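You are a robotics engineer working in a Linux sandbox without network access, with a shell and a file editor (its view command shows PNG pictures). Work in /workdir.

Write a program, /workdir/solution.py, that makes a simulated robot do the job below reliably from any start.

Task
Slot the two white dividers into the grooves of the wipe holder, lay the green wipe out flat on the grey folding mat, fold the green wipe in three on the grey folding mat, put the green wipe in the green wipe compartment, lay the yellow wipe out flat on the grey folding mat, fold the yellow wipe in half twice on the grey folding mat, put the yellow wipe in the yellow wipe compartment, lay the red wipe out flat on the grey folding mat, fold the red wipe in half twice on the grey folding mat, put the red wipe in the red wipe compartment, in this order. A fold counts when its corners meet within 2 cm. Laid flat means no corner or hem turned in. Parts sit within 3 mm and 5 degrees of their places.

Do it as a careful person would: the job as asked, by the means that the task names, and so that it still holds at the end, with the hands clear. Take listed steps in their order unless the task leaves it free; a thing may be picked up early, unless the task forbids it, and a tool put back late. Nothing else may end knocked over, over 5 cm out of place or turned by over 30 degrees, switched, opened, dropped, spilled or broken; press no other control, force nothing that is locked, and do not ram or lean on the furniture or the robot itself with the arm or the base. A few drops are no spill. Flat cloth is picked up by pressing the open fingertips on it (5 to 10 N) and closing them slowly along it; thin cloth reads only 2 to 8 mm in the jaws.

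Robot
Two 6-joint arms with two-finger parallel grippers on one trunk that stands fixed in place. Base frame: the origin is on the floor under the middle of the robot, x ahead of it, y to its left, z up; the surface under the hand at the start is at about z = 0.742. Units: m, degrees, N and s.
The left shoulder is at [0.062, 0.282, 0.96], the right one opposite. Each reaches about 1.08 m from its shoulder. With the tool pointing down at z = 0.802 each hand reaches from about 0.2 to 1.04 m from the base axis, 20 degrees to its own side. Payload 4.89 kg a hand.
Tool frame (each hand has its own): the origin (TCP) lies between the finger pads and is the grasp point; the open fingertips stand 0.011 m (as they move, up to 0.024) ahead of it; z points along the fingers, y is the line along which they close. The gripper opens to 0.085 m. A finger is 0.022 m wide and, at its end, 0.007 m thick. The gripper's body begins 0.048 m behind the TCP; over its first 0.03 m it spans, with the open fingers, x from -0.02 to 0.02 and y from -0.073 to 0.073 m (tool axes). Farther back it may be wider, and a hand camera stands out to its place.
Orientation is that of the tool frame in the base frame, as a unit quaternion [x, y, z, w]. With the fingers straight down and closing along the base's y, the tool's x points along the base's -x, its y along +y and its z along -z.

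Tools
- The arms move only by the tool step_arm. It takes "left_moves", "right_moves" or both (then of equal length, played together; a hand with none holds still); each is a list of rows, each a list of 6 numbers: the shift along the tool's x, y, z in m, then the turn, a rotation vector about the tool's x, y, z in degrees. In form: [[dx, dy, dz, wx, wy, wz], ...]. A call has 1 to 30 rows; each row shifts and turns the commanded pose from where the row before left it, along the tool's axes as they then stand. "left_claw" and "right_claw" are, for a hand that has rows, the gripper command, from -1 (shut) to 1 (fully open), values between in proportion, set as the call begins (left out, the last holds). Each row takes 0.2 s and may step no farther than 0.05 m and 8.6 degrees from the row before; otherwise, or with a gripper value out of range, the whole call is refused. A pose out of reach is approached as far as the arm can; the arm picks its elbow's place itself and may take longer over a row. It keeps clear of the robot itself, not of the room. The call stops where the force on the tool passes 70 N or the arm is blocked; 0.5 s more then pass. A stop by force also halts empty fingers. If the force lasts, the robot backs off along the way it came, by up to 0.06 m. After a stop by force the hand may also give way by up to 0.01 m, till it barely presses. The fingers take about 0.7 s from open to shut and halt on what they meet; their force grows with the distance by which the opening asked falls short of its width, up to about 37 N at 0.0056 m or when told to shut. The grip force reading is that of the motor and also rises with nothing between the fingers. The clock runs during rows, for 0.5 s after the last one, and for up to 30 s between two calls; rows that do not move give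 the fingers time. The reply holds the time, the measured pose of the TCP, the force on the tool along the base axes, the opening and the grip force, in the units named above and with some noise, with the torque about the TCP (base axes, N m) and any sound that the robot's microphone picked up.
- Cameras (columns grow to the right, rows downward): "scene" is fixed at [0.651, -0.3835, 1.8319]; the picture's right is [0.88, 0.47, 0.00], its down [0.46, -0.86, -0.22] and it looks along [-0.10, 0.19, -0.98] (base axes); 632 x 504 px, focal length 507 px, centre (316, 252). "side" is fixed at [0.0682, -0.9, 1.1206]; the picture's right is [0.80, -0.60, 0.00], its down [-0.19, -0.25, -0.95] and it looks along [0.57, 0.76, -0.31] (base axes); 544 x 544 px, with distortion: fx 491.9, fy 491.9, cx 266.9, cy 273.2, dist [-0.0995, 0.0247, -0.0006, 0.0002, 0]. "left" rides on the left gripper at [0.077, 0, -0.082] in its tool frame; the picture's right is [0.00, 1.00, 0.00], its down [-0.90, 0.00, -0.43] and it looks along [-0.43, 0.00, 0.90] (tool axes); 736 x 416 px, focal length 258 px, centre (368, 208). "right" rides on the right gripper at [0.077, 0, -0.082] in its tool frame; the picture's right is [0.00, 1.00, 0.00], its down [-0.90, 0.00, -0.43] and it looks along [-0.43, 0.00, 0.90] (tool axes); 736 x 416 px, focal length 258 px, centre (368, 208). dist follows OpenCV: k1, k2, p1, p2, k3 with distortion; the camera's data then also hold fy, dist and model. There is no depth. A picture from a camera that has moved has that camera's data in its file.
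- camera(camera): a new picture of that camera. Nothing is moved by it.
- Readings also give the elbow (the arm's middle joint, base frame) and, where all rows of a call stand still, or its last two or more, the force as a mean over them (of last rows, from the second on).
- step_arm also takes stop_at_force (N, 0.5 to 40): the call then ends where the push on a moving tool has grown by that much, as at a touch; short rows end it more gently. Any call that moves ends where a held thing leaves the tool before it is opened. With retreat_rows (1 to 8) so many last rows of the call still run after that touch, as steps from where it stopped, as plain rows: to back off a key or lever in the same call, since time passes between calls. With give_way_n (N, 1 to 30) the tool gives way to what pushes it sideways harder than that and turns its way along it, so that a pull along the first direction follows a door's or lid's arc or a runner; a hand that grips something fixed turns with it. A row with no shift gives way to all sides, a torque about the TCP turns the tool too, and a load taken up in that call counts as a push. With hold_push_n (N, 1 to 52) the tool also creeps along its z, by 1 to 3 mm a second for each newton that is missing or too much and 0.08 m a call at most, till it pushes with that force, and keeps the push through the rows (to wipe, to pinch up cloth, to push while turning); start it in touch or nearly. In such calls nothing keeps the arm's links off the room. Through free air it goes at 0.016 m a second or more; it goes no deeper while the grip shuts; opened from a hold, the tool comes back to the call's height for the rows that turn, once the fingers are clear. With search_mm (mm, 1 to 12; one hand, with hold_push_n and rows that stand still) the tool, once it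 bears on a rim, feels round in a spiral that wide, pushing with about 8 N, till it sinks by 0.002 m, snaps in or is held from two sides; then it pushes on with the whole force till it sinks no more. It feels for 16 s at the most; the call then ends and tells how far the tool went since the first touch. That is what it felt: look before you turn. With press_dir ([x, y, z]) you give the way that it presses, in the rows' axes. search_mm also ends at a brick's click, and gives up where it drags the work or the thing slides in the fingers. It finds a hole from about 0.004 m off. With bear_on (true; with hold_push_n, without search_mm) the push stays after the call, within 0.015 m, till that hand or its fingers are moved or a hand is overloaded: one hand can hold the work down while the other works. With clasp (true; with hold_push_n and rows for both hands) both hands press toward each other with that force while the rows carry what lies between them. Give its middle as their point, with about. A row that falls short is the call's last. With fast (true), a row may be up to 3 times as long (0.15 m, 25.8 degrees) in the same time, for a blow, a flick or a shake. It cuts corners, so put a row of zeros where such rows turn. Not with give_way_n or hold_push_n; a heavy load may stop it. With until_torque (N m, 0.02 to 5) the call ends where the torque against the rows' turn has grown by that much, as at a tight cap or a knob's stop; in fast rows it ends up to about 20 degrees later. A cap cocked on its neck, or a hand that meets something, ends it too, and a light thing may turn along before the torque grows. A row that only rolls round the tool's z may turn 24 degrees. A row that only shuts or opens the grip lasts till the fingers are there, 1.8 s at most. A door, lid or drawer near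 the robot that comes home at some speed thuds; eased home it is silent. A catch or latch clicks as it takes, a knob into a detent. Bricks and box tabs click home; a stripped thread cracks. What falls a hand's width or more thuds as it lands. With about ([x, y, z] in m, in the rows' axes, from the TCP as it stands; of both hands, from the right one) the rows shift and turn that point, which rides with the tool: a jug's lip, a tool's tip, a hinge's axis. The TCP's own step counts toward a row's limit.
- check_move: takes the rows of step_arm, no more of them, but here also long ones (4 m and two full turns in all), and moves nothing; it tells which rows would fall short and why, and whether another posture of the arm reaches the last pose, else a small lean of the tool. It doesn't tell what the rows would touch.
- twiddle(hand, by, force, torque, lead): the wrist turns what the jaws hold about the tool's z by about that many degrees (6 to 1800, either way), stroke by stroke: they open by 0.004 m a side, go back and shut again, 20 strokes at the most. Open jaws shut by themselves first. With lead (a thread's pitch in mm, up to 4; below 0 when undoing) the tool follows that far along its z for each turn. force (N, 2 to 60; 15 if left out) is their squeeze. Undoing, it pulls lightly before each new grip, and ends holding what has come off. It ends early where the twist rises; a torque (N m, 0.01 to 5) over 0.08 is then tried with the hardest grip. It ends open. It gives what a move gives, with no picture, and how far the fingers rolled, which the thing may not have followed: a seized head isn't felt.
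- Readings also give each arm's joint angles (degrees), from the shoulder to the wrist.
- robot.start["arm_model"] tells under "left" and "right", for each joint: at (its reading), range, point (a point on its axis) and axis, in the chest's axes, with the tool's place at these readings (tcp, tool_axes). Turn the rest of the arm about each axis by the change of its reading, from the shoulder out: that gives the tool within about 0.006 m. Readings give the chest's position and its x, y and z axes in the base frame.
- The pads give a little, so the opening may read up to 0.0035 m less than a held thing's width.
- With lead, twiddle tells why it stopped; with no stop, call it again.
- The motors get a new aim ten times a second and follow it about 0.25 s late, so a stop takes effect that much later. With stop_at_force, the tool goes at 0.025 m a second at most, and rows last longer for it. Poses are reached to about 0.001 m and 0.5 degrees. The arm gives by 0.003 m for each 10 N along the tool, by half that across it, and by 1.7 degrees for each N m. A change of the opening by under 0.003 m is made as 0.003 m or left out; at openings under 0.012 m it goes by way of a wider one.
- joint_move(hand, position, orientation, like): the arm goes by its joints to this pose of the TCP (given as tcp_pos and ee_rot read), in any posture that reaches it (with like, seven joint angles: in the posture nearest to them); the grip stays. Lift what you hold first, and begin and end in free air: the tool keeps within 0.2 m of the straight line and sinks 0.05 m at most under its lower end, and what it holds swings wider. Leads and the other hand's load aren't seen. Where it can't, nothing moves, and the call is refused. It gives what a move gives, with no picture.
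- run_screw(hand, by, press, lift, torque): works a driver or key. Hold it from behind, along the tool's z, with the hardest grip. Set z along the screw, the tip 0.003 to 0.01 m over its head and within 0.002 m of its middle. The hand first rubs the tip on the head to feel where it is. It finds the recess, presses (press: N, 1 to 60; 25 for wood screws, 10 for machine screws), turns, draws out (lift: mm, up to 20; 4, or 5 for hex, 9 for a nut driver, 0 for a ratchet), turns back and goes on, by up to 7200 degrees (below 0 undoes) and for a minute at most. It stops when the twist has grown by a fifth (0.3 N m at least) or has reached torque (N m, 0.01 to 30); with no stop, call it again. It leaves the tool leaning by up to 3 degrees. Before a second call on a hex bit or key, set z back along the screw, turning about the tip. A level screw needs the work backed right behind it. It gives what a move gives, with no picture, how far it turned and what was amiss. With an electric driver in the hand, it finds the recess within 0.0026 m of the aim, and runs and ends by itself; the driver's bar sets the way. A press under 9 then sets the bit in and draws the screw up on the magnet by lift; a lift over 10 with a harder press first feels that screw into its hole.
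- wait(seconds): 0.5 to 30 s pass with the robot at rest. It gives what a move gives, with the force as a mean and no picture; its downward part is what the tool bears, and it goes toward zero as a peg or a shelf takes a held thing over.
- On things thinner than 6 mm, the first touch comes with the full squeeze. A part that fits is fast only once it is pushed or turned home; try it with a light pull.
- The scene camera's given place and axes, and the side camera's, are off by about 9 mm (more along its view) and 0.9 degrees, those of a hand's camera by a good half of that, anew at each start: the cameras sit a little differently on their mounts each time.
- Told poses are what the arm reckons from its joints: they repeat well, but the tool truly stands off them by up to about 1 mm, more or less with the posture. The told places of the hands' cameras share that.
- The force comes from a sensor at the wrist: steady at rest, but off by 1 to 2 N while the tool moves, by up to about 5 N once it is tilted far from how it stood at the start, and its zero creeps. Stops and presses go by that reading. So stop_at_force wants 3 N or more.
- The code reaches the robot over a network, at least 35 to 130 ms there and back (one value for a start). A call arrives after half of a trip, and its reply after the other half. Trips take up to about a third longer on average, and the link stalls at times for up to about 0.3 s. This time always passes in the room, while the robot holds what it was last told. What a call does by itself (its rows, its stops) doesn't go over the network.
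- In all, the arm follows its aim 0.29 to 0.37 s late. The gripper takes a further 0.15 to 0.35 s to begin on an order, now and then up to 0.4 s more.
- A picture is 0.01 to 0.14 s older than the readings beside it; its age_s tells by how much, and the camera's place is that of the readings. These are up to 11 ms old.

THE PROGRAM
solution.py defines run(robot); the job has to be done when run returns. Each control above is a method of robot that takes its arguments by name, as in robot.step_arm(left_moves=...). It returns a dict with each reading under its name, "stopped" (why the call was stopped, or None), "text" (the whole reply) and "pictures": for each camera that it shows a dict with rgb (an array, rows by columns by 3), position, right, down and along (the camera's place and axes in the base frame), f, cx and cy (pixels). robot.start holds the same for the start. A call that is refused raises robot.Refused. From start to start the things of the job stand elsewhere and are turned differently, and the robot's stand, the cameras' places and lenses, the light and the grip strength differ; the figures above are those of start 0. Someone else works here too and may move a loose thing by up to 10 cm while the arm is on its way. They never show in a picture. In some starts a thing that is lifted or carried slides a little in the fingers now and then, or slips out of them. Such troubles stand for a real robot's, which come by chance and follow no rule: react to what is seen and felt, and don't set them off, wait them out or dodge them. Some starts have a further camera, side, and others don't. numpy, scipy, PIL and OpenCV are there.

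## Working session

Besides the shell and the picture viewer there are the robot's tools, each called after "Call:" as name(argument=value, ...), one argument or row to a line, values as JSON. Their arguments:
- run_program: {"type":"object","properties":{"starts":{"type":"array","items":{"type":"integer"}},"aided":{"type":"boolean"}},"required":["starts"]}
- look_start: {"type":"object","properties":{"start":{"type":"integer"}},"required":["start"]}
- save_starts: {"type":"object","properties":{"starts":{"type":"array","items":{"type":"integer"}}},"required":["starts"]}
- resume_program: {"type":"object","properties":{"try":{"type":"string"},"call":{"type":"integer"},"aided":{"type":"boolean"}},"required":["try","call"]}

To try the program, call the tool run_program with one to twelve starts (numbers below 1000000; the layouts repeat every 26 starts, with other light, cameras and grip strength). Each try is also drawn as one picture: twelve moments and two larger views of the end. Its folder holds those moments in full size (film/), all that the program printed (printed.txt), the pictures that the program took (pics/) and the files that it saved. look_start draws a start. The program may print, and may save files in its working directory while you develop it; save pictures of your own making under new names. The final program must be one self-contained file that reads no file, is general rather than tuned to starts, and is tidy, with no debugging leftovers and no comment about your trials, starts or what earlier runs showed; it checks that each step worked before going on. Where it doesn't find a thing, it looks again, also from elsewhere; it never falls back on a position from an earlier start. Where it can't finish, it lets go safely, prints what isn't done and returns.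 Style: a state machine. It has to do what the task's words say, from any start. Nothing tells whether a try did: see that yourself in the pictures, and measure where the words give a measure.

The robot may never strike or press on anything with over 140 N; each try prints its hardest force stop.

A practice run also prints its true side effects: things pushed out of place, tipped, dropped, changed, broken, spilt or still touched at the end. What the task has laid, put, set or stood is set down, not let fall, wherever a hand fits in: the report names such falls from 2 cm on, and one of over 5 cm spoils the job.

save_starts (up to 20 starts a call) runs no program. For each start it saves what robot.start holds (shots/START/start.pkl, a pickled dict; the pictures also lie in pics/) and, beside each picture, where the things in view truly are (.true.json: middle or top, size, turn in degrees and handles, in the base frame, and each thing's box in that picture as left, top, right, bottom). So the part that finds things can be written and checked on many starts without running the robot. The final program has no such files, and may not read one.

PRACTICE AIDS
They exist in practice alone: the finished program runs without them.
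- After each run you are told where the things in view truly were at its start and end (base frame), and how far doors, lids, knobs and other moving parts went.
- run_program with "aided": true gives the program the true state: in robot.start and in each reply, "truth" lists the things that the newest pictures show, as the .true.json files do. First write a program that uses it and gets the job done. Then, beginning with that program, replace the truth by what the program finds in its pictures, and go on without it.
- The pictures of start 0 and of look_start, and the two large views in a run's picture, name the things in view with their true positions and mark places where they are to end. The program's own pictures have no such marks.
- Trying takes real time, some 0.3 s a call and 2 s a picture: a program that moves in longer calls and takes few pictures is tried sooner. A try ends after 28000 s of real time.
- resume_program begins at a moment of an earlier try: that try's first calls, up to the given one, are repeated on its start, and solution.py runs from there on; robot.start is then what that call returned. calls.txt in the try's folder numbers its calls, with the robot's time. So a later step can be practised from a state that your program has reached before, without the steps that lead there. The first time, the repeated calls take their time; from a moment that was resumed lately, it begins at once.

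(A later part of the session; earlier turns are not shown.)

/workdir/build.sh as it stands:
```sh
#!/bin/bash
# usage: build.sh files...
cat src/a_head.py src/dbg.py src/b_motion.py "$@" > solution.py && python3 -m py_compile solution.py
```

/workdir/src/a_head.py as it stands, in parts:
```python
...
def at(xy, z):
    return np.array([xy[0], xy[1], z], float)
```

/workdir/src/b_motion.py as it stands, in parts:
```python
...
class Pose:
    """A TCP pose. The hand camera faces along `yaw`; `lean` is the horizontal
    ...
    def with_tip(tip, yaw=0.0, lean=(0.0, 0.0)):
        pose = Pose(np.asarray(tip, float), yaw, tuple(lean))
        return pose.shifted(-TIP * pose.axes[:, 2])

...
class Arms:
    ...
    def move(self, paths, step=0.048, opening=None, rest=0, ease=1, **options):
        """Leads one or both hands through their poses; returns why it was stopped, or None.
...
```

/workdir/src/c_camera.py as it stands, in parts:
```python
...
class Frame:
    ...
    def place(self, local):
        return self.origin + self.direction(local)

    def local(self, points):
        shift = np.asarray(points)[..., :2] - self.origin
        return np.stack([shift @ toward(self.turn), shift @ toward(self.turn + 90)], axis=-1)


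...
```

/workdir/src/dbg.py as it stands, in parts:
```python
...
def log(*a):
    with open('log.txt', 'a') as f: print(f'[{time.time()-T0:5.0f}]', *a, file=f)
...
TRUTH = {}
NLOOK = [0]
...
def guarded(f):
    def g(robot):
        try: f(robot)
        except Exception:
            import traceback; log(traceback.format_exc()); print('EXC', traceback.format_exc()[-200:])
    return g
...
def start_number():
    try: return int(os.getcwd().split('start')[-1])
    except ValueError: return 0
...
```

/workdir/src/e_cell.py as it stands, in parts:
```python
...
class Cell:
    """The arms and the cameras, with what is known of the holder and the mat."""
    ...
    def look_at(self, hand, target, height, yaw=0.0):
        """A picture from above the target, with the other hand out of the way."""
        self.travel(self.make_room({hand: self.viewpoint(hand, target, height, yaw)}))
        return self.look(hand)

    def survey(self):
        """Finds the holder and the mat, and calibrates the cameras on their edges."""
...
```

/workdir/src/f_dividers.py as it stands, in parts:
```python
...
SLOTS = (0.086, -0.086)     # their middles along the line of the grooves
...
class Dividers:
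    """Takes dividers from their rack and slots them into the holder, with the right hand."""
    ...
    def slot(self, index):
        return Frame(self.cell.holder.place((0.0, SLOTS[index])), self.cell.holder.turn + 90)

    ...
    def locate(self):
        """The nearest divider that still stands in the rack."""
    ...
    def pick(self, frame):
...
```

View /workdir/tmp/v.png

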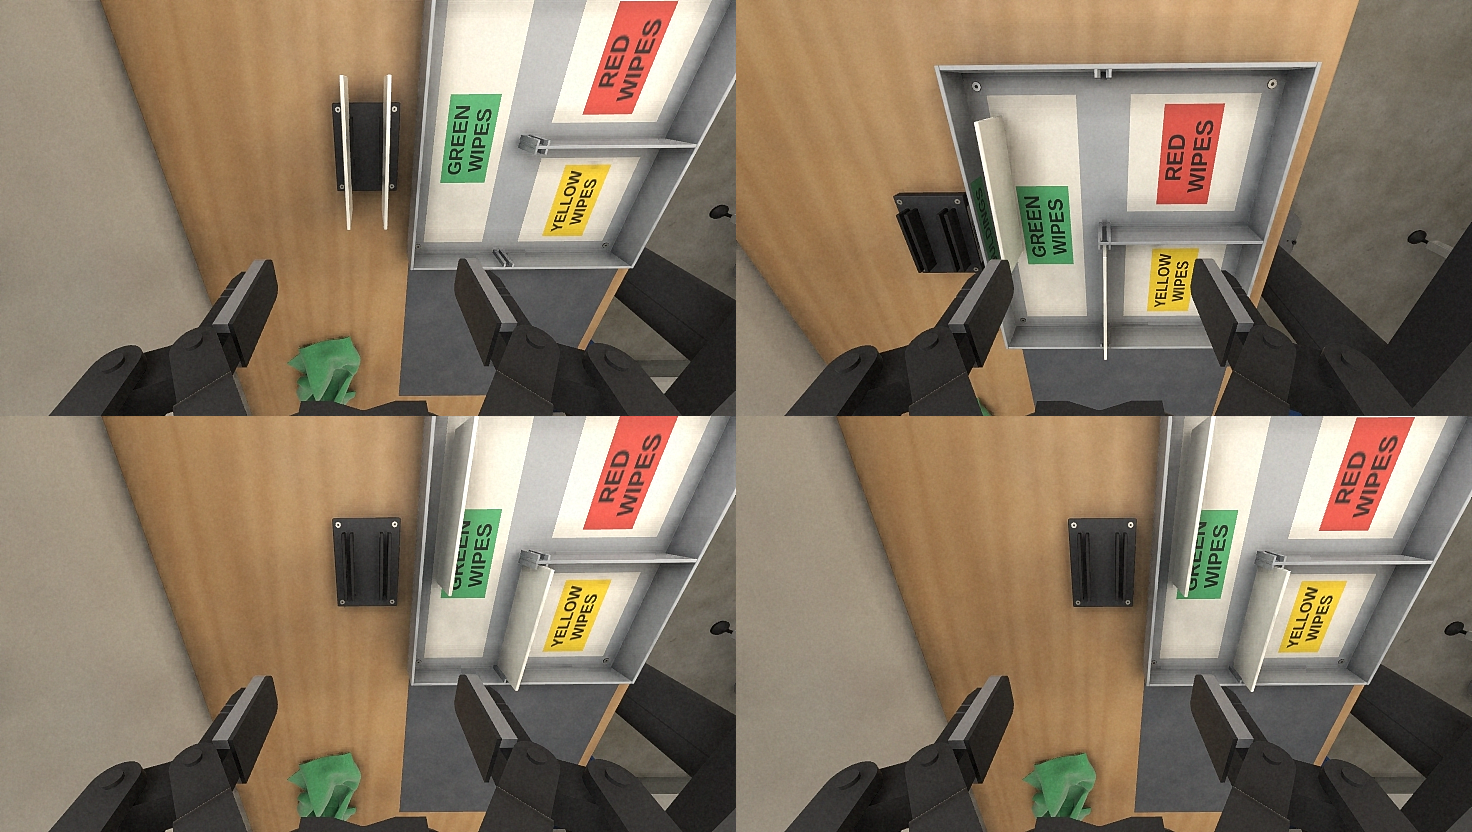

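```bash
cd /workdir && cat > dev/e52.py <<'E'

DROPS = {300: ((0.165, 0, 0), (0.10, 0, 0)), 301: ((0.15, 0, 0), (0.06, 12, 0)), 302: ((0.139, 0, 0), (0.03, 0, 0)), 303: ((0.125, 0, 0), (0.19, 0, 0)),
         304: ((0.11, 15, 0), (0.005, 0, 0)), 305: ((0.09, -15, 0), (0.145, 0, 0)), 306: ((0.07, 0, 0), (0.13, -12, 0)), 307: ((0.05, 12, 20), (0.205, 0, 0)),
         308: ((0.03, -15, 0), (0.16, 0, 0)), 309: ((0.012, 0, 0), (0.08, 0, 0)), 310: ((0.135, 0, 8), (0.045, 0, 0)), 311: ((0.10, 8, -15), (0.175, 0, 0))}
VIEWS = (((0.10, 0.0), 0.38, 0.0), ((0.0, 0.0), 0.40, 90.0), ((0.2, 0.0), 0.40, 90.0))
def run(robot):
    cell = Cell(robot); cell.survey(); D = Dividers(cell); arms, holder = cell.arms, cell.holder
    for n, (x, lean, turn) in enumerate(DROPS[start_number()]):
        for t, h, yaw in VIEWS: cell.look_at('right', holder.place(t), h, yaw)
        log('BEFORE', NLOOK[0])
        D.pick(D.locate())
        here = arms.aim['right']; x0 = holder.local(here.pos)[0]; slot = D.slot(n)
        def pose(x):
            s = (x0 - x) / (x0 - 0.03)
            return Pose.with_tip(at(holder.place((x, min(s, 1) * SLOTS[n])), 0.833), slot.turn + turn, (lean, 0.0))
        arms.move({'right': pose(min(x + 0.02, x0))}, step=0.03)
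        arms.move({'right': pose(x - 0.04)}, step=0.03, opening=0.02)
        for t, h, yaw in VIEWS: cell.look_at('right', holder.place(t), h, yaw)
        log('AFTER', NLOOK[0], [(holder.local(np.array(t['centre'])).round(3).tolist(), t['centre'][2], t['yaw'], t['tilt'], t['foot_top_z']) for t in TRUTH['white divider']])
run = guarded(run)
E
./build.sh src/[c-k]_*.py dev/e52.py
```

```text
(no output)
```

Call:
run_program(
  starts=[300,301,302,303,304,305,306,307,308,309,310,311],
  aided=true,
)

```text
start 300: the program ran to its end; ended at 68 s after 63 calls; force stops 0; side effects: none; picture: runs/135_start300/film.png
truly, at the start (base frame, m): white divider middle [0.901, -0.465, 0.78], turned -90.0 degrees; white divider middle [0.945, -0.465, 0.78], turned -90.0 degrees; green wipe middle [0.985, -0.047, 0.755], its own corners [[1.002, -0.011, 0.741], [0.937, 0.05, 0.761], [0.932, -0.134, 0.741], [1.046, -0.156, 0.744]], 32% lying open; grey folding mat top [0.688, -0.105, 0.741], turned -90.0 degrees; green wipe compartment top [0.794, -0.473, 0.744], turned -90.0 degrees; yellow wipe middle [0.605, 0.198, 0.759], its own corners [[0.567, 0.157, 0.741], [0.629, 0.104, 0.762], [0.689, 0.259, 0.741], [0.578, 0.287, 0.743]], 27% lying open; yellow wipe compartment top [0.632, -0.387, 0.744], turned -90.0 degrees; red wipe middle [0.891, 0.246, 0.757], its own corners [[0.861, 0.263, 0.741], [0.792, 0.205, 0.75], [0.973, 0.229, 0.742], [0.987, 0.301, 0.741]], 34% lying open; red wipe compartment top [0.632, -0.559, 0.744], turned -90.0 degrees
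truly, at the end (base frame, m): white divider middle [0.87, -0.464, 0.766], turned -90.0 degrees; white divider middle [0.824, -0.524, 0.746], turned -91.0 degrees; green wipe middle [0.985, -0.047, 0.755], its own corners [[1.002, -0.011, 0.741], [0.937, 0.05, 0.761], [0.932, -0.134, 0.741], [1.046, -0.156, 0.744]], 32% lying open; grey folding mat top [0.688, -0.105, 0.741], turned -90.0 degrees; green wipe compartment top [0.794, -0.473, 0.744], turned -90.0 degrees; yellow wipe middle [0.605, 0.198, 0.759], its own corners [[0.567, 0.157, 0.741], [0.629, 0.104, 0.762], [0.689, 0.259, 0.741], [0.578, 0.287, 0.743]], 27% lying open; yellow wipe compartment top [0.632, -0.387, 0.744], turned -90.0 degrees; red wipe middle [0.891, 0.246, 0.757], its own corners [[0.861, 0.263, 0.741], [0.792, 0.205, 0.75], [0.973, 0.229, 0.742], [0.987, 0.301, 0.741]], 34% lying open; red wipe compartment top [0.632, -0.559, 0.744], turned -90.0 degrees

start 301: the program ran to its end; ended at 60 s after 55 calls; force stops 0; side effects: none; picture: runs/135_start301/film.png
truly, at the start (base frame, m): white divider middle [0.801, -0.465, 0.78], turned -90.0 degrees; white divider middle [0.845, -0.465, 0.78], turned -90.0 degrees; green wipe middle [0.879, -0.055, 0.755], its own corners [[0.899, -0.02, 0.741], [0.836, 0.043, 0.754], [0.821, -0.149, 0.741], [0.955, -0.166, 0.743]], 35% lying open; grey folding mat top [0.588, -0.105, 0.741], turned -90.0 degrees; green wipe compartment top [0.694, -0.473, 0.744], turned -90.0 degrees; yellow wipe middle [0.502, 0.266, 0.754], its own corners [[0.509, 0.233, 0.741], [0.572, 0.181, 0.751], [0.485, 0.322, 0.751], [0.423, 0.372, 0.742]], 31% lying open; yellow wipe compartment top [0.532, -0.387, 0.744], turned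 -90.0 degrees; red wipe middle [0.824, 0.27, 0.757], its own corners [[0.802, 0.282, 0.741], [0.737, 0.228, 0.759], [0.847, 0.274, 0.764], [0.929, 0.318, 0.744]], 28% lying open; red wipe compartment top [0.532, -0.559, 0.744], turned -90.0 degrees
truly, at the end (base frame, m): white divider middle [0.667, -0.541, 0.746], turned -107.0 degrees; white divider middle [0.845, -0.465, 0.78], turned -90.0 degrees; green wipe middle [0.879, -0.055, 0.755], its own corners [[0.899, -0.02, 0.741], [0.836, 0.043, 0.754], [0.821, -0.149, 0.741], [0.955, -0.166, 0.743]], 35% lying open; grey folding mat top [0.588, -0.105, 0.741], turned -90.0 degrees; green wipe compartment top [0.694, -0.473, 0.744], turned -90.0 degrees; yellow wipe middle [0.502, 0.266, 0.754], its own corners [[0.509, 0.233, 0.741], [0.572, 0.181, 0.751], [0.485, 0.322, 0.751], [0.423, 0.372, 0.742]], 31% lying open; yellow wipe compartment top [0.532, -0.387, 0.744], turned -90.0 degrees; red wipe middle [0.824, 0.27, 0.757], its own corners [[0.802, 0.282, 0.741], [0.737, 0.228, 0.759], [0.847, 0.274, 0.764], [0.929, 0.318, 0.744]], 28% lying open; red wipe compartment top [0.532, -0.559, 0.744], turned -90.0 degrees

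start 302: the program ran to its end; ended at 60 s after 55 calls; force stops 0; side effects: none; picture: runs/135_start302/film.png
truly, at the start (base frame, m): white divider middle [0.751, -0.415, 0.78], turned -90.0 degrees; white divider middle [0.795, -0.415, 0.78], turned -90.0 degrees; green wipe middle [0.833, 0.011, 0.755], its own corners [[0.855, 0.045, 0.741], [0.795, 0.107, 0.76], [0.802, -0.076, 0.741], [0.864, -0.09, 0.742]], 28% lying open; grey folding mat top [0.538, -0.055, 0.741], turned -90.0 degrees; green wipe compartment top [0.644, -0.423, 0.744], turned -90.0 degrees; yellow wipe middle [0.467, 0.311, 0.755], its own corners [[0.446, 0.273, 0.741], [0.517, 0.211, 0.76], [0.494, 0.398, 0.741], [0.442, 0.415, 0.741]], 32% lying open; yellow wipe compartment top [0.482, -0.337, 0.744], turned -90.0 degrees; red wipe middle [0.738, 0.343, 0.755], its own corners [[0.705, 0.367, 0.741], [0.626, 0.329, 0.763], [0.787, 0.333, 0.751], [0.844, 0.374, 0.742]], 30% lying open; red wipe compartment top [0.482, -0.509, 0.744], turned -90.0 degrees
truly, at the end (base frame, m): white divider middle [0.716, -0.406, 0.768], turned -90.0 degrees; white divider middle [0.607, -0.503, 0.772], turned -90.0 degrees; green wipe middle [0.833, 0.011, 0.755], its own corners [[0.855, 0.045, 0.741], [0.795, 0.107, 0.76], [0.802, -0.076, 0.741], [0.864, -0.09, 0.742]], 28% lying open; grey folding mat top [0.538, -0.055, 0.741], turned -90.0 degrees; green wipe compartment top [0.644, -0.423, 0.744], turned -90.0 degrees; yellow wipe middle [0.467, 0.311, 0.755], its own corners [[0.446, 0.273, 0.741], [0.517, 0.211, 0.76], [0.494, 0.398, 0.741], [0.442, 0.415, 0.741]], 32% lying open; yellow wipe compartment top [0.482, -0.337, 0.744], turned -90.0 degrees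; red wipe middle [0.738, 0.343, 0.755], its own corners [[0.705, 0.367, 0.741], [0.626, 0.329, 0.763], [0.787, 0.333, 0.751], [0.844, 0.374, 0.742]], 30% lying open; red wipe compartment top [0.482, -0.509, 0.744], turned -90.0 degrees

start 303: the program ran to its end; ended at 59 s after 55 calls; force stops 0; side effects: none; picture: runs/135_start303/film.png
truly, at the start (base frame, m): white divider middle [0.751, -0.415, 0.78], turned -90.0 degrees; white divider middle [0.795, -0.415, 0.78], turned -90.0 degrees; green wipe middle [0.835, -0.01, 0.754], its own corners [[0.85, 0.032, 0.741], [0.8, 0.091, 0.745], [0.817, -0.079, 0.741], [0.889, -0.098, 0.741]], 41% lying open; grey folding mat top [0.538, -0.055, 0.741], turned -90.0 degrees; green wipe compartment top [0.644, -0.423, 0.744], turned -90.0 degrees; yellow wipe middle [0.473, 0.319, 0.755], its own corners [[0.455, 0.296, 0.741], [0.489, 0.213, 0.748], [0.522, 0.401, 0.741], [0.459, 0.42, 0.741]], 34% lying open; yellow wipe compartment top [0.482, -0.337, 0.744], turned -90.0 degrees; red wipe middle [0.73, 0.33, 0.754], its own corners [[0.693, 0.353, 0.741], [0.618, 0.317, 0.753], [0.772, 0.325, 0.756], [0.816, 0.406, 0.743]], 31% lying open; red wipe compartment top [0.482, -0.509, 0.744], turned -90.0 degrees
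truly, at the end (base frame, m): white divider middle [0.674, -0.396, 0.746], turned -94.0 degrees; white divider middle [0.761, -0.43, 0.772], turned -88.0 degrees; green wipe middle [0.835, -0.01, 0.754], its own corners [[0.85, 0.032, 0.741], [0.8, 0.091, 0.745], [0.817, -0.079, 0.741], [0.889, -0.098, 0.741]], 41% lying open; grey folding mat top [0.538, -0.055, 0.741], turned -90.0 degrees; green wipe compartment top [0.644, -0.423, 0.744], turned -90.0 degrees; yellow wipe middle [0.473, 0.319, 0.755], its own corners [[0.455, 0.296, 0.741], [0.489, 0.213, 0.748], [0.522, 0.401, 0.741], [0.459, 0.42, 0.741]], 34% lying open; yellow wipe compartment top [0.482, -0.337, 0.744], turned -90.0 degrees; red wipe middle [0.73, 0.33, 0.754], its own corners [[0.693, 0.353, 0.741], [0.618, 0.317, 0.753], [0.772, 0.325, 0.756], [0.816, 0.406, 0.743]], 31% lying open; red wipe compartment top [0.482, -0.509, 0.744], turned -90.0 degrees

start 304: the program ran to its end; ended at 63 s after 55 calls; force stops 0; side effects: none; picture: runs/135_start304/film.png
truly, at the start (base frame, m): white divider middle [0.751, -0.465, 0.78], turned -90.0 degrees; white divider middle [0.795, -0.465, 0.78], turned -90.0 degrees; green wipe middle [0.809, 0.014, 0.756], its own corners [[0.836, 0.064, 0.742], [0.767, 0.114, 0.759], [0.816, -0.067, 0.741], [0.795, -0.077, 0.743]], 27% lying open; grey folding mat top [0.538, -0.105, 0.741], turned -90.0 degrees; green wipe compartment top [0.644, -0.473, 0.744], turned -90.0 degrees; yellow wipe middle [0.487, 0.198, 0.756], its own corners [[0.472, 0.166, 0.741], [0.526, 0.095, 0.749], [0.508, 0.288, 0.741], [0.406, 0.309, 0.742]], 35% lying open; yellow wipe compartment top [0.482, -0.387, 0.744], turned -90.0 degrees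; red wipe middle [0.72, 0.241, 0.755], its own corners [[0.682, 0.263, 0.741], [0.62, 0.193, 0.756], [0.81, 0.201, 0.741], [0.819, 0.317, 0.742]], 33% lying open; red wipe compartment top [0.482, -0.559, 0.744], turned -90.0 degrees
truly, at the end (base frame, m): white divider middle [0.657, -0.436, 0.746], turned -90.0 degrees; white divider middle [0.584, -0.559, 0.772], turned -90.0 degrees; green wipe middle [0.809, 0.014, 0.756], its own corners [[0.836, 0.064, 0.742], [0.767, 0.114, 0.759], [0.816, -0.067, 0.741], [0.795, -0.077, 0.743]], 27% lying open; grey folding mat top [0.538, -0.105, 0.741], turned -90.0 degrees; green wipe compartment top [0.644, -0.473, 0.744], turned -90.0 degrees; yellow wipe middle [0.487, 0.198, 0.756], its own corners [[0.472, 0.166, 0.741], [0.526, 0.095, 0.749], [0.508, 0.288, 0.741], [0.406, 0.309, 0.742]], 35% lying open; yellow wipe compartment top [0.482, -0.387, 0.744], turned -90.0 degrees; red wipe middle [0.72, 0.241, 0.755], its own corners [[0.682, 0.263, 0.741], [0.62, 0.193, 0.756], [0.81, 0.201, 0.741], [0.819, 0.317, 0.742]], 33% lying open; red wipe compartment top [0.482, -0.559, 0.744], turned -90.0 degrees

start 305: the program ran to its end; ended at 65 s after 55 calls; force stops 0; side effects: none; picture: runs/135_start305/film.png
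truly, at the start (base frame, m): white divider middle [0.851, -0.465, 0.78], turned -90.0 degrees; white divider middle [0.895, -0.465, 0.78], turned -90.0 degrees; green wipe middle [0.969, -0.032, 0.754], its own corners [[0.974, 0.007, 0.741], [0.905, 0.052, 0.756], [0.936, -0.127, 0.741], [1.061, -0.134, 0.742]], 34% lying open; grey folding mat top [0.638, -0.105, 0.741], turned -90.0 degrees; green wipe compartment top [0.744, -0.473, 0.744], turned -90.0 degrees; yellow wipe middle [0.587, 0.192, 0.756], its own corners [[0.573, 0.159, 0.741], [0.631, 0.101, 0.753], [0.638, 0.286, 0.741], [0.495, 0.29, 0.743]], 34% lying open; yellow wipe compartment top [0.582, -0.387, 0.744], turned -90.0 degrees; red wipe middle [0.883, 0.248, 0.755], its own corners [[0.843, 0.275, 0.741], [0.783, 0.221, 0.748], [0.967, 0.188, 0.741], [0.972, 0.298, 0.741]], 37% lying open; red wipe compartment top [0.582, -0.559, 0.744], turned -90.0 degrees
truly, at the end (base frame, m): white divider middle [0.684, -0.422, 0.746], turned -51.0 degrees; white divider middle [0.825, -0.504, 0.768], turned -90.0 degrees; green wipe middle [0.969, -0.032, 0.754], its own corners [[0.974, 0.007, 0.741], [0.905, 0.052, 0.756], [0.936, -0.127, 0.741], [1.061, -0.134, 0.742]], 34% lying open; grey folding mat top [0.638, -0.105, 0.741], turned -90.0 degrees; green wipe compartment top [0.744, -0.473, 0.744], turned -90.0 degrees; yellow wipe middle [0.587, 0.192, 0.756], its own corners [[0.573, 0.159, 0.741], [0.631, 0.101, 0.753], [0.638, 0.286, 0.741], [0.495, 0.29, 0.743]], 34% lying open; yellow wipe compartment top [0.582, -0.387, 0.744], turned -90.0 degrees; red wipe middle [0.883, 0.248, 0.755], its own corners [[0.843, 0.275, 0.741], [0.783, 0.221, 0.748], [0.967, 0.188, 0.741], [0.972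, 0.298, 0.741]], 37% lying open; red wipe compartment top [0.582, -0.559, 0.744], turned -90.0 degrees

start 306: the program ran to its end; ended at 62 s after 55 calls; force stops 0; side effects: none; picture: runs/135_start306/film.png
truly, at the start (base frame, m): white divider middle [0.851, -0.415, 0.78], turned -90.0 degrees; white divider middle [0.895, -0.415, 0.78], turned -90.0 degrees; green wipe middle [0.915, -0.017, 0.754], its own corners [[0.944, 0.027, 0.741], [0.885, 0.09, 0.754], [0.862, -0.102, 0.741], [0.984, -0.143, 0.746]], 39% lying open; grey folding mat top [0.638, -0.055, 0.741], turned -90.0 degrees; green wipe compartment top [0.744, -0.423, 0.744], turned -90.0 degrees; yellow wipe middle [0.544, 0.304, 0.754], its own corners [[0.526, 0.243, 0.741], [0.607, 0.211, 0.768], [0.585, 0.398, 0.741], [0.439, 0.376, 0.738]], 38% lying open; yellow wipe compartment top [0.582, -0.337, 0.744], turned -90.0 degrees; red wipe middle [0.85, 0.342, 0.756], its own corners [[0.798, 0.355, 0.741], [0.774, 0.264, 0.761], [0.947, 0.309, 0.741], [0.916, 0.466, 0.744]], 38% lying open; red wipe compartment top [0.582, -0.509, 0.744], turned -90.0 degrees
truly, at the end (base frame, m): white divider middle [0.725, -0.368, 0.746], turned -91.0 degrees; white divider middle [0.743, -0.46, 0.75], turned -91.0 degrees; green wipe middle [0.915, -0.017, 0.754], its own corners [[0.944, 0.027, 0.741], [0.885, 0.09, 0.754], [0.862, -0.102, 0.741], [0.984, -0.143, 0.746]], 39% lying open; grey folding mat top [0.638, -0.055, 0.741], turned -90.0 degrees; green wipe compartment top [0.744, -0.423, 0.744], turned -90.0 degrees; yellow wipe middle [0.544, 0.304, 0.754], its own corners [[0.526, 0.243, 0.741], [0.607, 0.211, 0.768], [0.585, 0.398, 0.741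], [0.439, 0.376, 0.738]], 38% lying open; yellow wipe compartment top [0.582, -0.337, 0.744], turned -90.0 degrees; red wipe middle [0.85, 0.342, 0.756], its own corners [[0.798, 0.355, 0.741], [0.774, 0.264, 0.761], [0.947, 0.309, 0.741], [0.916, 0.466, 0.744]], 38% lying open; red wipe compartment top [0.582, -0.509, 0.744], turned -90.0 degrees

start 307: the program ran to its end; ended at 60 s after 55 calls; force stops 0; side effects: none; picture: runs/135_start307/film.png
truly, at the start (base frame, m): white divider middle [0.851, -0.365, 0.78], turned -90.0 degrees; white divider middle [0.895, -0.365, 0.78], turned -90.0 degrees; green wipe middle [0.923, 0.057, 0.754], its own corners [[0.944, 0.098, 0.741], [0.878, 0.157, 0.761], [0.896, -0.043, 0.741], [0.954, -0.046, 0.741]], 30% lying open; grey folding mat top [0.638, -0.005, 0.741], turned -90.0 degrees; green wipe compartment top [0.744, -0.373, 0.744], turned -90.0 degrees; yellow wipe middle [0.555, 0.335, 0.756], its own corners [[0.538, 0.313, 0.741], [0.575, 0.232, 0.75], [0.593, 0.413, 0.741], [0.548, 0.436, 0.741]], 32% lying open; yellow wipe compartment top [0.582, -0.287, 0.744], turned -90.0 degrees; red wipe middle [0.871, 0.384, 0.755], its own corners [[0.839, 0.396, 0.741], [0.788, 0.325, 0.756], [0.967, 0.337, 0.741], [0.955, 0.495, 0.745]], 37% lying open; red wipe compartment top [0.582, -0.459, 0.744], turned -90.0 degrees
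truly, at the end (base frame, m): white divider middle [0.725, -0.312, 0.746], turned -72.0 degrees; white divider middle [0.882, -0.379, 0.78], turned -90.0 degrees; green wipe middle [0.923, 0.057, 0.754], its own corners [[0.944, 0.098, 0.741], [0.878, 0.157, 0.761], [0.896, -0.043, 0.741], [0.954, -0.046, 0.741]], 30% lying open; grey folding mat top [0.638, -0.005, 0.741], turned -90.0 degrees; green wipe compartment top [0.744, -0.373, 0.744], turned -90.0 degrees; yellow wipe middle [0.555, 0.335, 0.756], its own corners [[0.538, 0.313, 0.741], [0.575, 0.232, 0.75], [0.593, 0.413, 0.741], [0.548, 0.436, 0.741]], 32% lying open; yellow wipe compartment top [0.582, -0.287, 0.744], turned -90.0 degrees; red wipe middle [0.871, 0.384, 0.755], its own corners [[0.839, 0.396, 0.741], [0.788, 0.325, 0.756], [0.967, 0.337, 0.741], [0.955, 0.495, 0.745]], 37% lying open; red wipe compartment top [0.582, -0.459, 0.744], turned -90.0 degrees

start 308: the program ran to its end; ended at 60 s after 55 calls; force stops 0; side effects: none; picture: runs/135_start308/film.png
truly, at the start (base frame, m): white divider middle [0.701, -0.365, 0.78], turned -90.0 degrees; white divider middle [0.745, -0.365, 0.78], turned -90.0 degrees; green wipe middle [0.773, 0.044, 0.754], its own corners [[0.785, 0.085, 0.741], [0.719, 0.136, 0.751], [0.746, -0.054, 0.741], [0.843, -0.058, 0.743]], 34% lying open; grey folding mat top [0.488, -0.005, 0.741], turned -90.0 degrees; green wipe compartment top [0.594, -0.373, 0.744], turned -90.0 degrees; yellow wipe middle [0.43, 0.308, 0.756], its own corners [[0.41, 0.272, 0.741], [0.478, 0.209, 0.756], [0.455, 0.411, 0.741], [0.35, 0.363, 0.742]], 28% lying open; yellow wipe compartment top [0.432, -0.287, 0.744], turned -90.0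 degrees; red wipe middle [0.723, 0.383, 0.755], its own corners [[0.694, 0.367, 0.741], [0.645, 0.306, 0.748], [0.828, 0.4, 0.741], [0.799, 0.49, 0.742]], 35% lying open; red wipe compartment top [0.432, -0.459, 0.744], turned -90.0 degrees
truly, at the end (base frame, m): white divider middle [0.525, -0.287, 0.746], turned -38.0 degrees; white divider middle [0.701, -0.391, 0.78], turned -90.0 degrees; green wipe middle [0.773, 0.044, 0.754], its own corners [[0.785, 0.085, 0.741], [0.719, 0.136, 0.751], [0.746, -0.054, 0.741], [0.843, -0.058, 0.743]], 34% lying open; grey folding mat top [0.488, -0.005, 0.741], turned -90.0 degrees; green wipe compartment top [0.594, -0.373, 0.744], turned -90.0 degrees; yellow wipe middle [0.43, 0.308, 0.756], its own corners [[0.41, 0.272, 0.741], [0.478, 0.209, 0.756], [0.455, 0.411, 0.741], [0.35, 0.363, 0.742]], 28% lying open; yellow wipe compartment top [0.432, -0.287, 0.744], turned -90.0 degrees; red wipe middle [0.723, 0.383, 0.755], its own corners [[0.694, 0.367, 0.741], [0.645, 0.306, 0.748], [0.828, 0.4, 0.741], [0.799, 0.49, 0.742]], 35% lying open; red wipe compartment top [0.432, -0.459, 0.744], turned -90.0 degrees

start 309: the program ran to its end; ended at 62 s after 55 calls; force stops 0; side effects: none; picture: runs/135_start309/film.png
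truly, at the start (base frame, m): white divider middle [0.751, -0.465, 0.78], turned -90.0 degrees; white divider middle [0.795, -0.465, 0.78], turned -90.0 degrees; green wipe middle [0.848, 0.019, 0.757], its own corners [[0.874, 0.054, 0.741], [0.816, 0.109, 0.757], [0.859, -0.016, 0.741], [0.899, -0.078, 0.743]], 25% lying open; grey folding mat top [0.538, -0.105, 0.741], turned -90.0 degrees; green wipe compartment top [0.644, -0.473, 0.744], turned -90.0 degrees; yellow wipe middle [0.479, 0.278, 0.757], its own corners [[0.471, 0.247, 0.741], [0.559, 0.216, 0.751], [0.514, 0.382, 0.741], [0.384, 0.355, 0.741]], 33% lying open; yellow wipe compartment top [0.482, -0.387, 0.744], turned -90.0 degrees; red wipe middle [0.72, 0.24, 0.755], its own corners [[0.682, 0.263, 0.741], [0.62, 0.193, 0.756], [0.81, 0.2, 0.741], [0.819, 0.316, 0.742]], 33% lying open; red wipe compartment top [0.482, -0.559, 0.744], turned -90.0 degrees
truly, at the end (base frame, m): white divider middle [0.611, -0.388, 0.746], turned -91.0 degrees; white divider middle [0.66, -0.535, 0.772], turned -90.0 degrees; green wipe middle [0.848, 0.019, 0.757], its own corners [[0.874, 0.054, 0.741], [0.816, 0.109, 0.757], [0.859, -0.016, 0.741], [0.899, -0.078, 0.743]], 25% lying open; grey folding mat top [0.538, -0.105, 0.741], turned -90.0 degrees; green wipe compartment top [0.644, -0.473, 0.744], turned -90.0 degrees; yellow wipe middle [0.479, 0.278, 0.757], its own corners [[0.471, 0.247, 0.741], [0.559, 0.216, 0.751], [0.514, 0.382, 0.741], [0.384, 0.355, 0.741]], 33% lying open; yellow wipe compartment top [0.482, -0.387, 0.744], turned -90.0 degrees; red wipe middle [0.72, 0.24, 0.755], its own corners [[0.682, 0.263, 0.741], [0.62, 0.193, 0.756], [0.81, 0.2, 0.741], [0.819, 0.316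, 0.742]], 33% lying open; red wipe compartment top [0.482, -0.559, 0.744], turned -90.0 degrees

start 310: the program ran to its end; ended at 60 s after 55 calls; force stops 0; side effects: none; picture: runs/135_start310/film.png
truly, at the start (base frame, m): white divider middle [0.801, -0.465, 0.78], turned -90.0 degrees; white divider middle [0.845, -0.465, 0.78], turned -90.0 degrees; green wipe middle [0.909, 0.005, 0.755], its own corners [[0.916, 0.047, 0.741], [0.874, 0.11, 0.754], [0.9, -0.082, 0.745], [0.988, -0.036, 0.743]], 29% lying open; grey folding mat top [0.588, -0.105, 0.741], turned -90.0 degrees; green wipe compartment top [0.694, -0.473, 0.744], turned -90.0 degrees; yellow wipe middle [0.526, 0.265, 0.755], its own corners [[0.499, 0.228, 0.741], [0.56, 0.16, 0.755], [0.589, 0.354, 0.741], [0.443, 0.379, 0.743]], 38% lying open; yellow wipe compartment top [0.532, -0.387, 0.744], turned -90.0 degrees; red wipe middle [0.77, 0.241, 0.755], its own corners [[0.732, 0.263, 0.741], [0.67, 0.193, 0.756], [0.86, 0.201, 0.741], [0.869, 0.317, 0.742]], 33% lying open; red wipe compartment top [0.532, -0.559, 0.744], turned -90.0 degrees
truly, at the end (base frame, m): white divider middle [0.712, -0.433, 0.746], turned -89.0 degrees; white divider middle [0.66, -0.544, 0.748], turned -95.0 degrees; green wipe middle [0.909, 0.005, 0.755], its own corners [[0.916, 0.047, 0.741], [0.874, 0.11, 0.754], [0.9, -0.082, 0.745], [0.988, -0.036, 0.743]], 29% lying open; grey folding mat top [0.588, -0.105, 0.741], turned -90.0 degrees; green wipe compartment top [0.694, -0.473, 0.744], turned -90.0 degrees; yellow wipe middle [0.526, 0.265, 0.755], its own corners [[0.499, 0.228, 0.741], [0.56, 0.16, 0.755], [0.589, 0.354, 0.741], [0.443, 0.379, 0.743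]], 38% lying open; yellow wipe compartment top [0.532, -0.387, 0.744], turned -90.0 degrees; red wipe middle [0.77, 0.241, 0.755], its own corners [[0.732, 0.263, 0.741], [0.67, 0.193, 0.756], [0.86, 0.201, 0.741], [0.869, 0.317, 0.742]], 33% lying open; red wipe compartment top [0.532, -0.559, 0.744], turned -90.0 degrees

start 311: the program ran to its end; ended at 64 s after 55 calls; force stops 0; side effects: none; picture: runs/135_start311/film.png
truly, at the start (base frame, m): white divider middle [0.801, -0.415, 0.78], turned -90.0 degrees; white divider middle [0.845, -0.415, 0.78], turned -90.0 degrees; green wipe middle [0.884, -0.012, 0.754], its own corners [[0.921, 0.024, 0.741], [0.871, 0.094, 0.754], [0.845, -0.086, 0.741], [0.919, -0.132, 0.743]], 34% lying open; grey folding mat top [0.588, -0.055, 0.741], turned -90.0 degrees; green wipe compartment top [0.694, -0.423, 0.744], turned -90.0 degrees; yellow wipe middle [0.515, 0.273, 0.758], its own corners [[0.486, 0.245, 0.741], [0.527, 0.172, 0.756], [0.548, 0.354, 0.741], [0.473, 0.37, 0.742]], 26% lying open; yellow wipe compartment top [0.532, -0.337, 0.744], turned -90.0 degrees; red wipe middle [0.769, 0.358, 0.755], its own corners [[0.744, 0.371, 0.741], [0.663, 0.355, 0.746], [0.847, 0.315, 0.741], [0.867, 0.367, 0.741]], 34% lying open; red wipe compartment top [0.532, -0.509, 0.744], turned -90.0 degrees
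truly, at the end (base frame, m): white divider middle [0.701, -0.369, 0.746], turned -95.0 degrees; white divider middle [0.801, -0.424, 0.78], turned -90.0 degrees; green wipe middle [0.884, -0.012, 0.754], its own corners [[0.921, 0.024, 0.741], [0.871, 0.094, 0.754], [0.845, -0.086, 0.741], [0.919, -0.132, 0.743]], 34% lying open; grey folding mat top [0.588, -0.055, 0.741], turned -90.0 degrees; green wipe compartment top [0.694, -0.423, 0.744], turned -90.0 degrees; yellow wipe middle [0.515, 0.273, 0.758], its own corners [[0.486, 0.245, 0.741], [0.527, 0.172, 0.756], [0.548, 0.354, 0.741], [0.473, 0.37, 0.742]], 26% lying open; yellow wipe compartment top [0.532, -0.337, 0.744], turned -90.0 degrees; red wipe middle [0.769, 0.358, 0.755], its own corners [[0.744, 0.371, 0.741], [0.663, 0.355, 0.746], [0.847, 0.315, 0.741], [0.867, 0.367, 0.741]], 34% lying open; red wipe compartment top [0.532, -0.509, 0.744], turned -90.0 degrees
```

```bash
cd /workdir && grep -h "AFTER\|Error\|Failed" runs/135_start3*/log.txt | cut -c9-200
```

```text
AFTER 15 [([0.148, 0.009], 0.766, -90.0, 23, [0.74, 0.793]), ([0.223, 0.008], 0.78, -90.0, 0, [0.752, 0.808])]
AFTER 27 [([0.148, 0.009], 0.766, -90.0, 23, [0.74, 0.793]), ([0.102, -0.051], 0.746, -91.0, 90, [0.744, 0.748])]
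AFTER 15 [([0.153, 0.013], 0.768, -90.0, 0, [0.74, 0.796]), ([0.221, 0.007], 0.78, -90.0, 0, [0.752, 0.808])]
AFTER 23 [([0.043, -0.069], 0.746, -107.0, 90, [0.744, 0.748]), ([0.221, 0.007], 0.78, -90.0, 0, [0.752, 0.808])]
AFTER 15 [([0.144, 0.016], 0.768, -90.0, 0, [0.74, 0.796]), ([0.223, 0.008], 0.78, -90.0, 0, [0.752, 0.808])]
AFTER 23 [([0.144, 0.016], 0.768, -90.0, 0, [0.74, 0.796]), ([0.035, -0.081], 0.772, -90.0, 0, [0.744, 0.8])]
AFTER 15 [([0.1, 0.027], 0.746, -94.0, 90, [0.744, 0.748]), ([0.221, 0.008], 0.78, -90.0, 0, [0.752, 0.808])]
AFTER 23 [([0.1, 0.027], 0.746, -94.0, 90, [0.744, 0.748]), ([0.187, -0.007], 0.772, -88.0, 90, [0.77, 0.774])]
AFTER 15 [([0.084, 0.038], 0.746, -90.0, 90, [0.744, 0.748]), ([0.222, 0.009], 0.78, -90.0, 0, [0.752, 0.808])]
AFTER 23 [([0.084, 0.038], 0.746, -90.0, 90, [0.744, 0.748]), ([0.011, -0.085], 0.772, -90.0, 0, [0.744, 0.8])]
AFTER 15 [([0.012, 0.051], 0.746, -51.0, 90, [0.744, 0.748]), ([0.223, 0.009], 0.78, -90.0, 0, [0.752, 0.808])]
AFTER 23 [([0.012, 0.051], 0.746, -51.0, 90, [0.744, 0.748]), ([0.153, -0.03], 0.768, -90.0, 0, [0.74, 0.796])]
AFTER 15 [([0.083, 0.056], 0.772, -90.0, 0, [0.744, 0.8]), ([0.22, 0.008], 0.78, -90.0, 0, [0.752, 0.808])]
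AFTER 23 [([0.05, 0.056], 0.746, -91.0, 90, [0.744, 0.748]), ([0.068, -0.036], 0.75, -91.0, 90, [0.744, 0.755])]
AFTER 15 [([0.052, 0.06], 0.746, -72.0, 90, [0.744, 0.748]), ([0.222, 0.007], 0.78, -90.0, 0, [0.752, 0.808])]
AFTER 23 [([0.052, 0.06], 0.746, -72.0, 90, [0.744, 0.748]), ([0.209, -0.007], 0.78, -90.0, 0, [0.752, 0.808])]
AFTER 15 [([0.0, 0.086], 0.746, -38.0, 90, [0.744, 0.748]), ([0.221, 0.008], 0.78, -90.0, 0, [0.752, 0.808])]
AFTER 23 [([0.0, 0.086], 0.746, -38.0, 90, [0.744, 0.748]), ([0.177, -0.018], 0.78, -90.0, 0, [0.752, 0.808])]
AFTER 15 [([0.039, 0.086], 0.746, -91.0, 90, [0.744, 0.748]), ([0.223, 0.009], 0.78, -90.0, 0, [0.752, 0.808])]
AFTER 23 [([0.039, 0.086], 0.746, -91.0, 90, [0.744, 0.748]), ([0.088, -0.061], 0.772, -90.0, 0, [0.744, 0.8])]
AFTER 15 [([0.088, 0.04], 0.746, -89.0, 90, [0.744, 0.748]), ([0.221, 0.008], 0.78, -90.0, 0, [0.752, 0.808])]
AFTER 23 [([0.088, 0.04], 0.746, -89.0, 90, [0.744, 0.748]), ([0.036, -0.071], 0.748, -95.0, 94, [0.744, 0.753])]
AFTER 15 [([0.079, 0.055], 0.746, -95.0, 90, [0.744, 0.748]), ([0.223, 0.009], 0.78, -90.0, 0, [0.752, 0.808])]
AFTER 23 [([0.079, 0.055], 0.746, -95.0, 90, [0.744, 0.748]), ([0.179, -0.0], 0.78, -90.0, 0, [0.752, 0.808])]
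```

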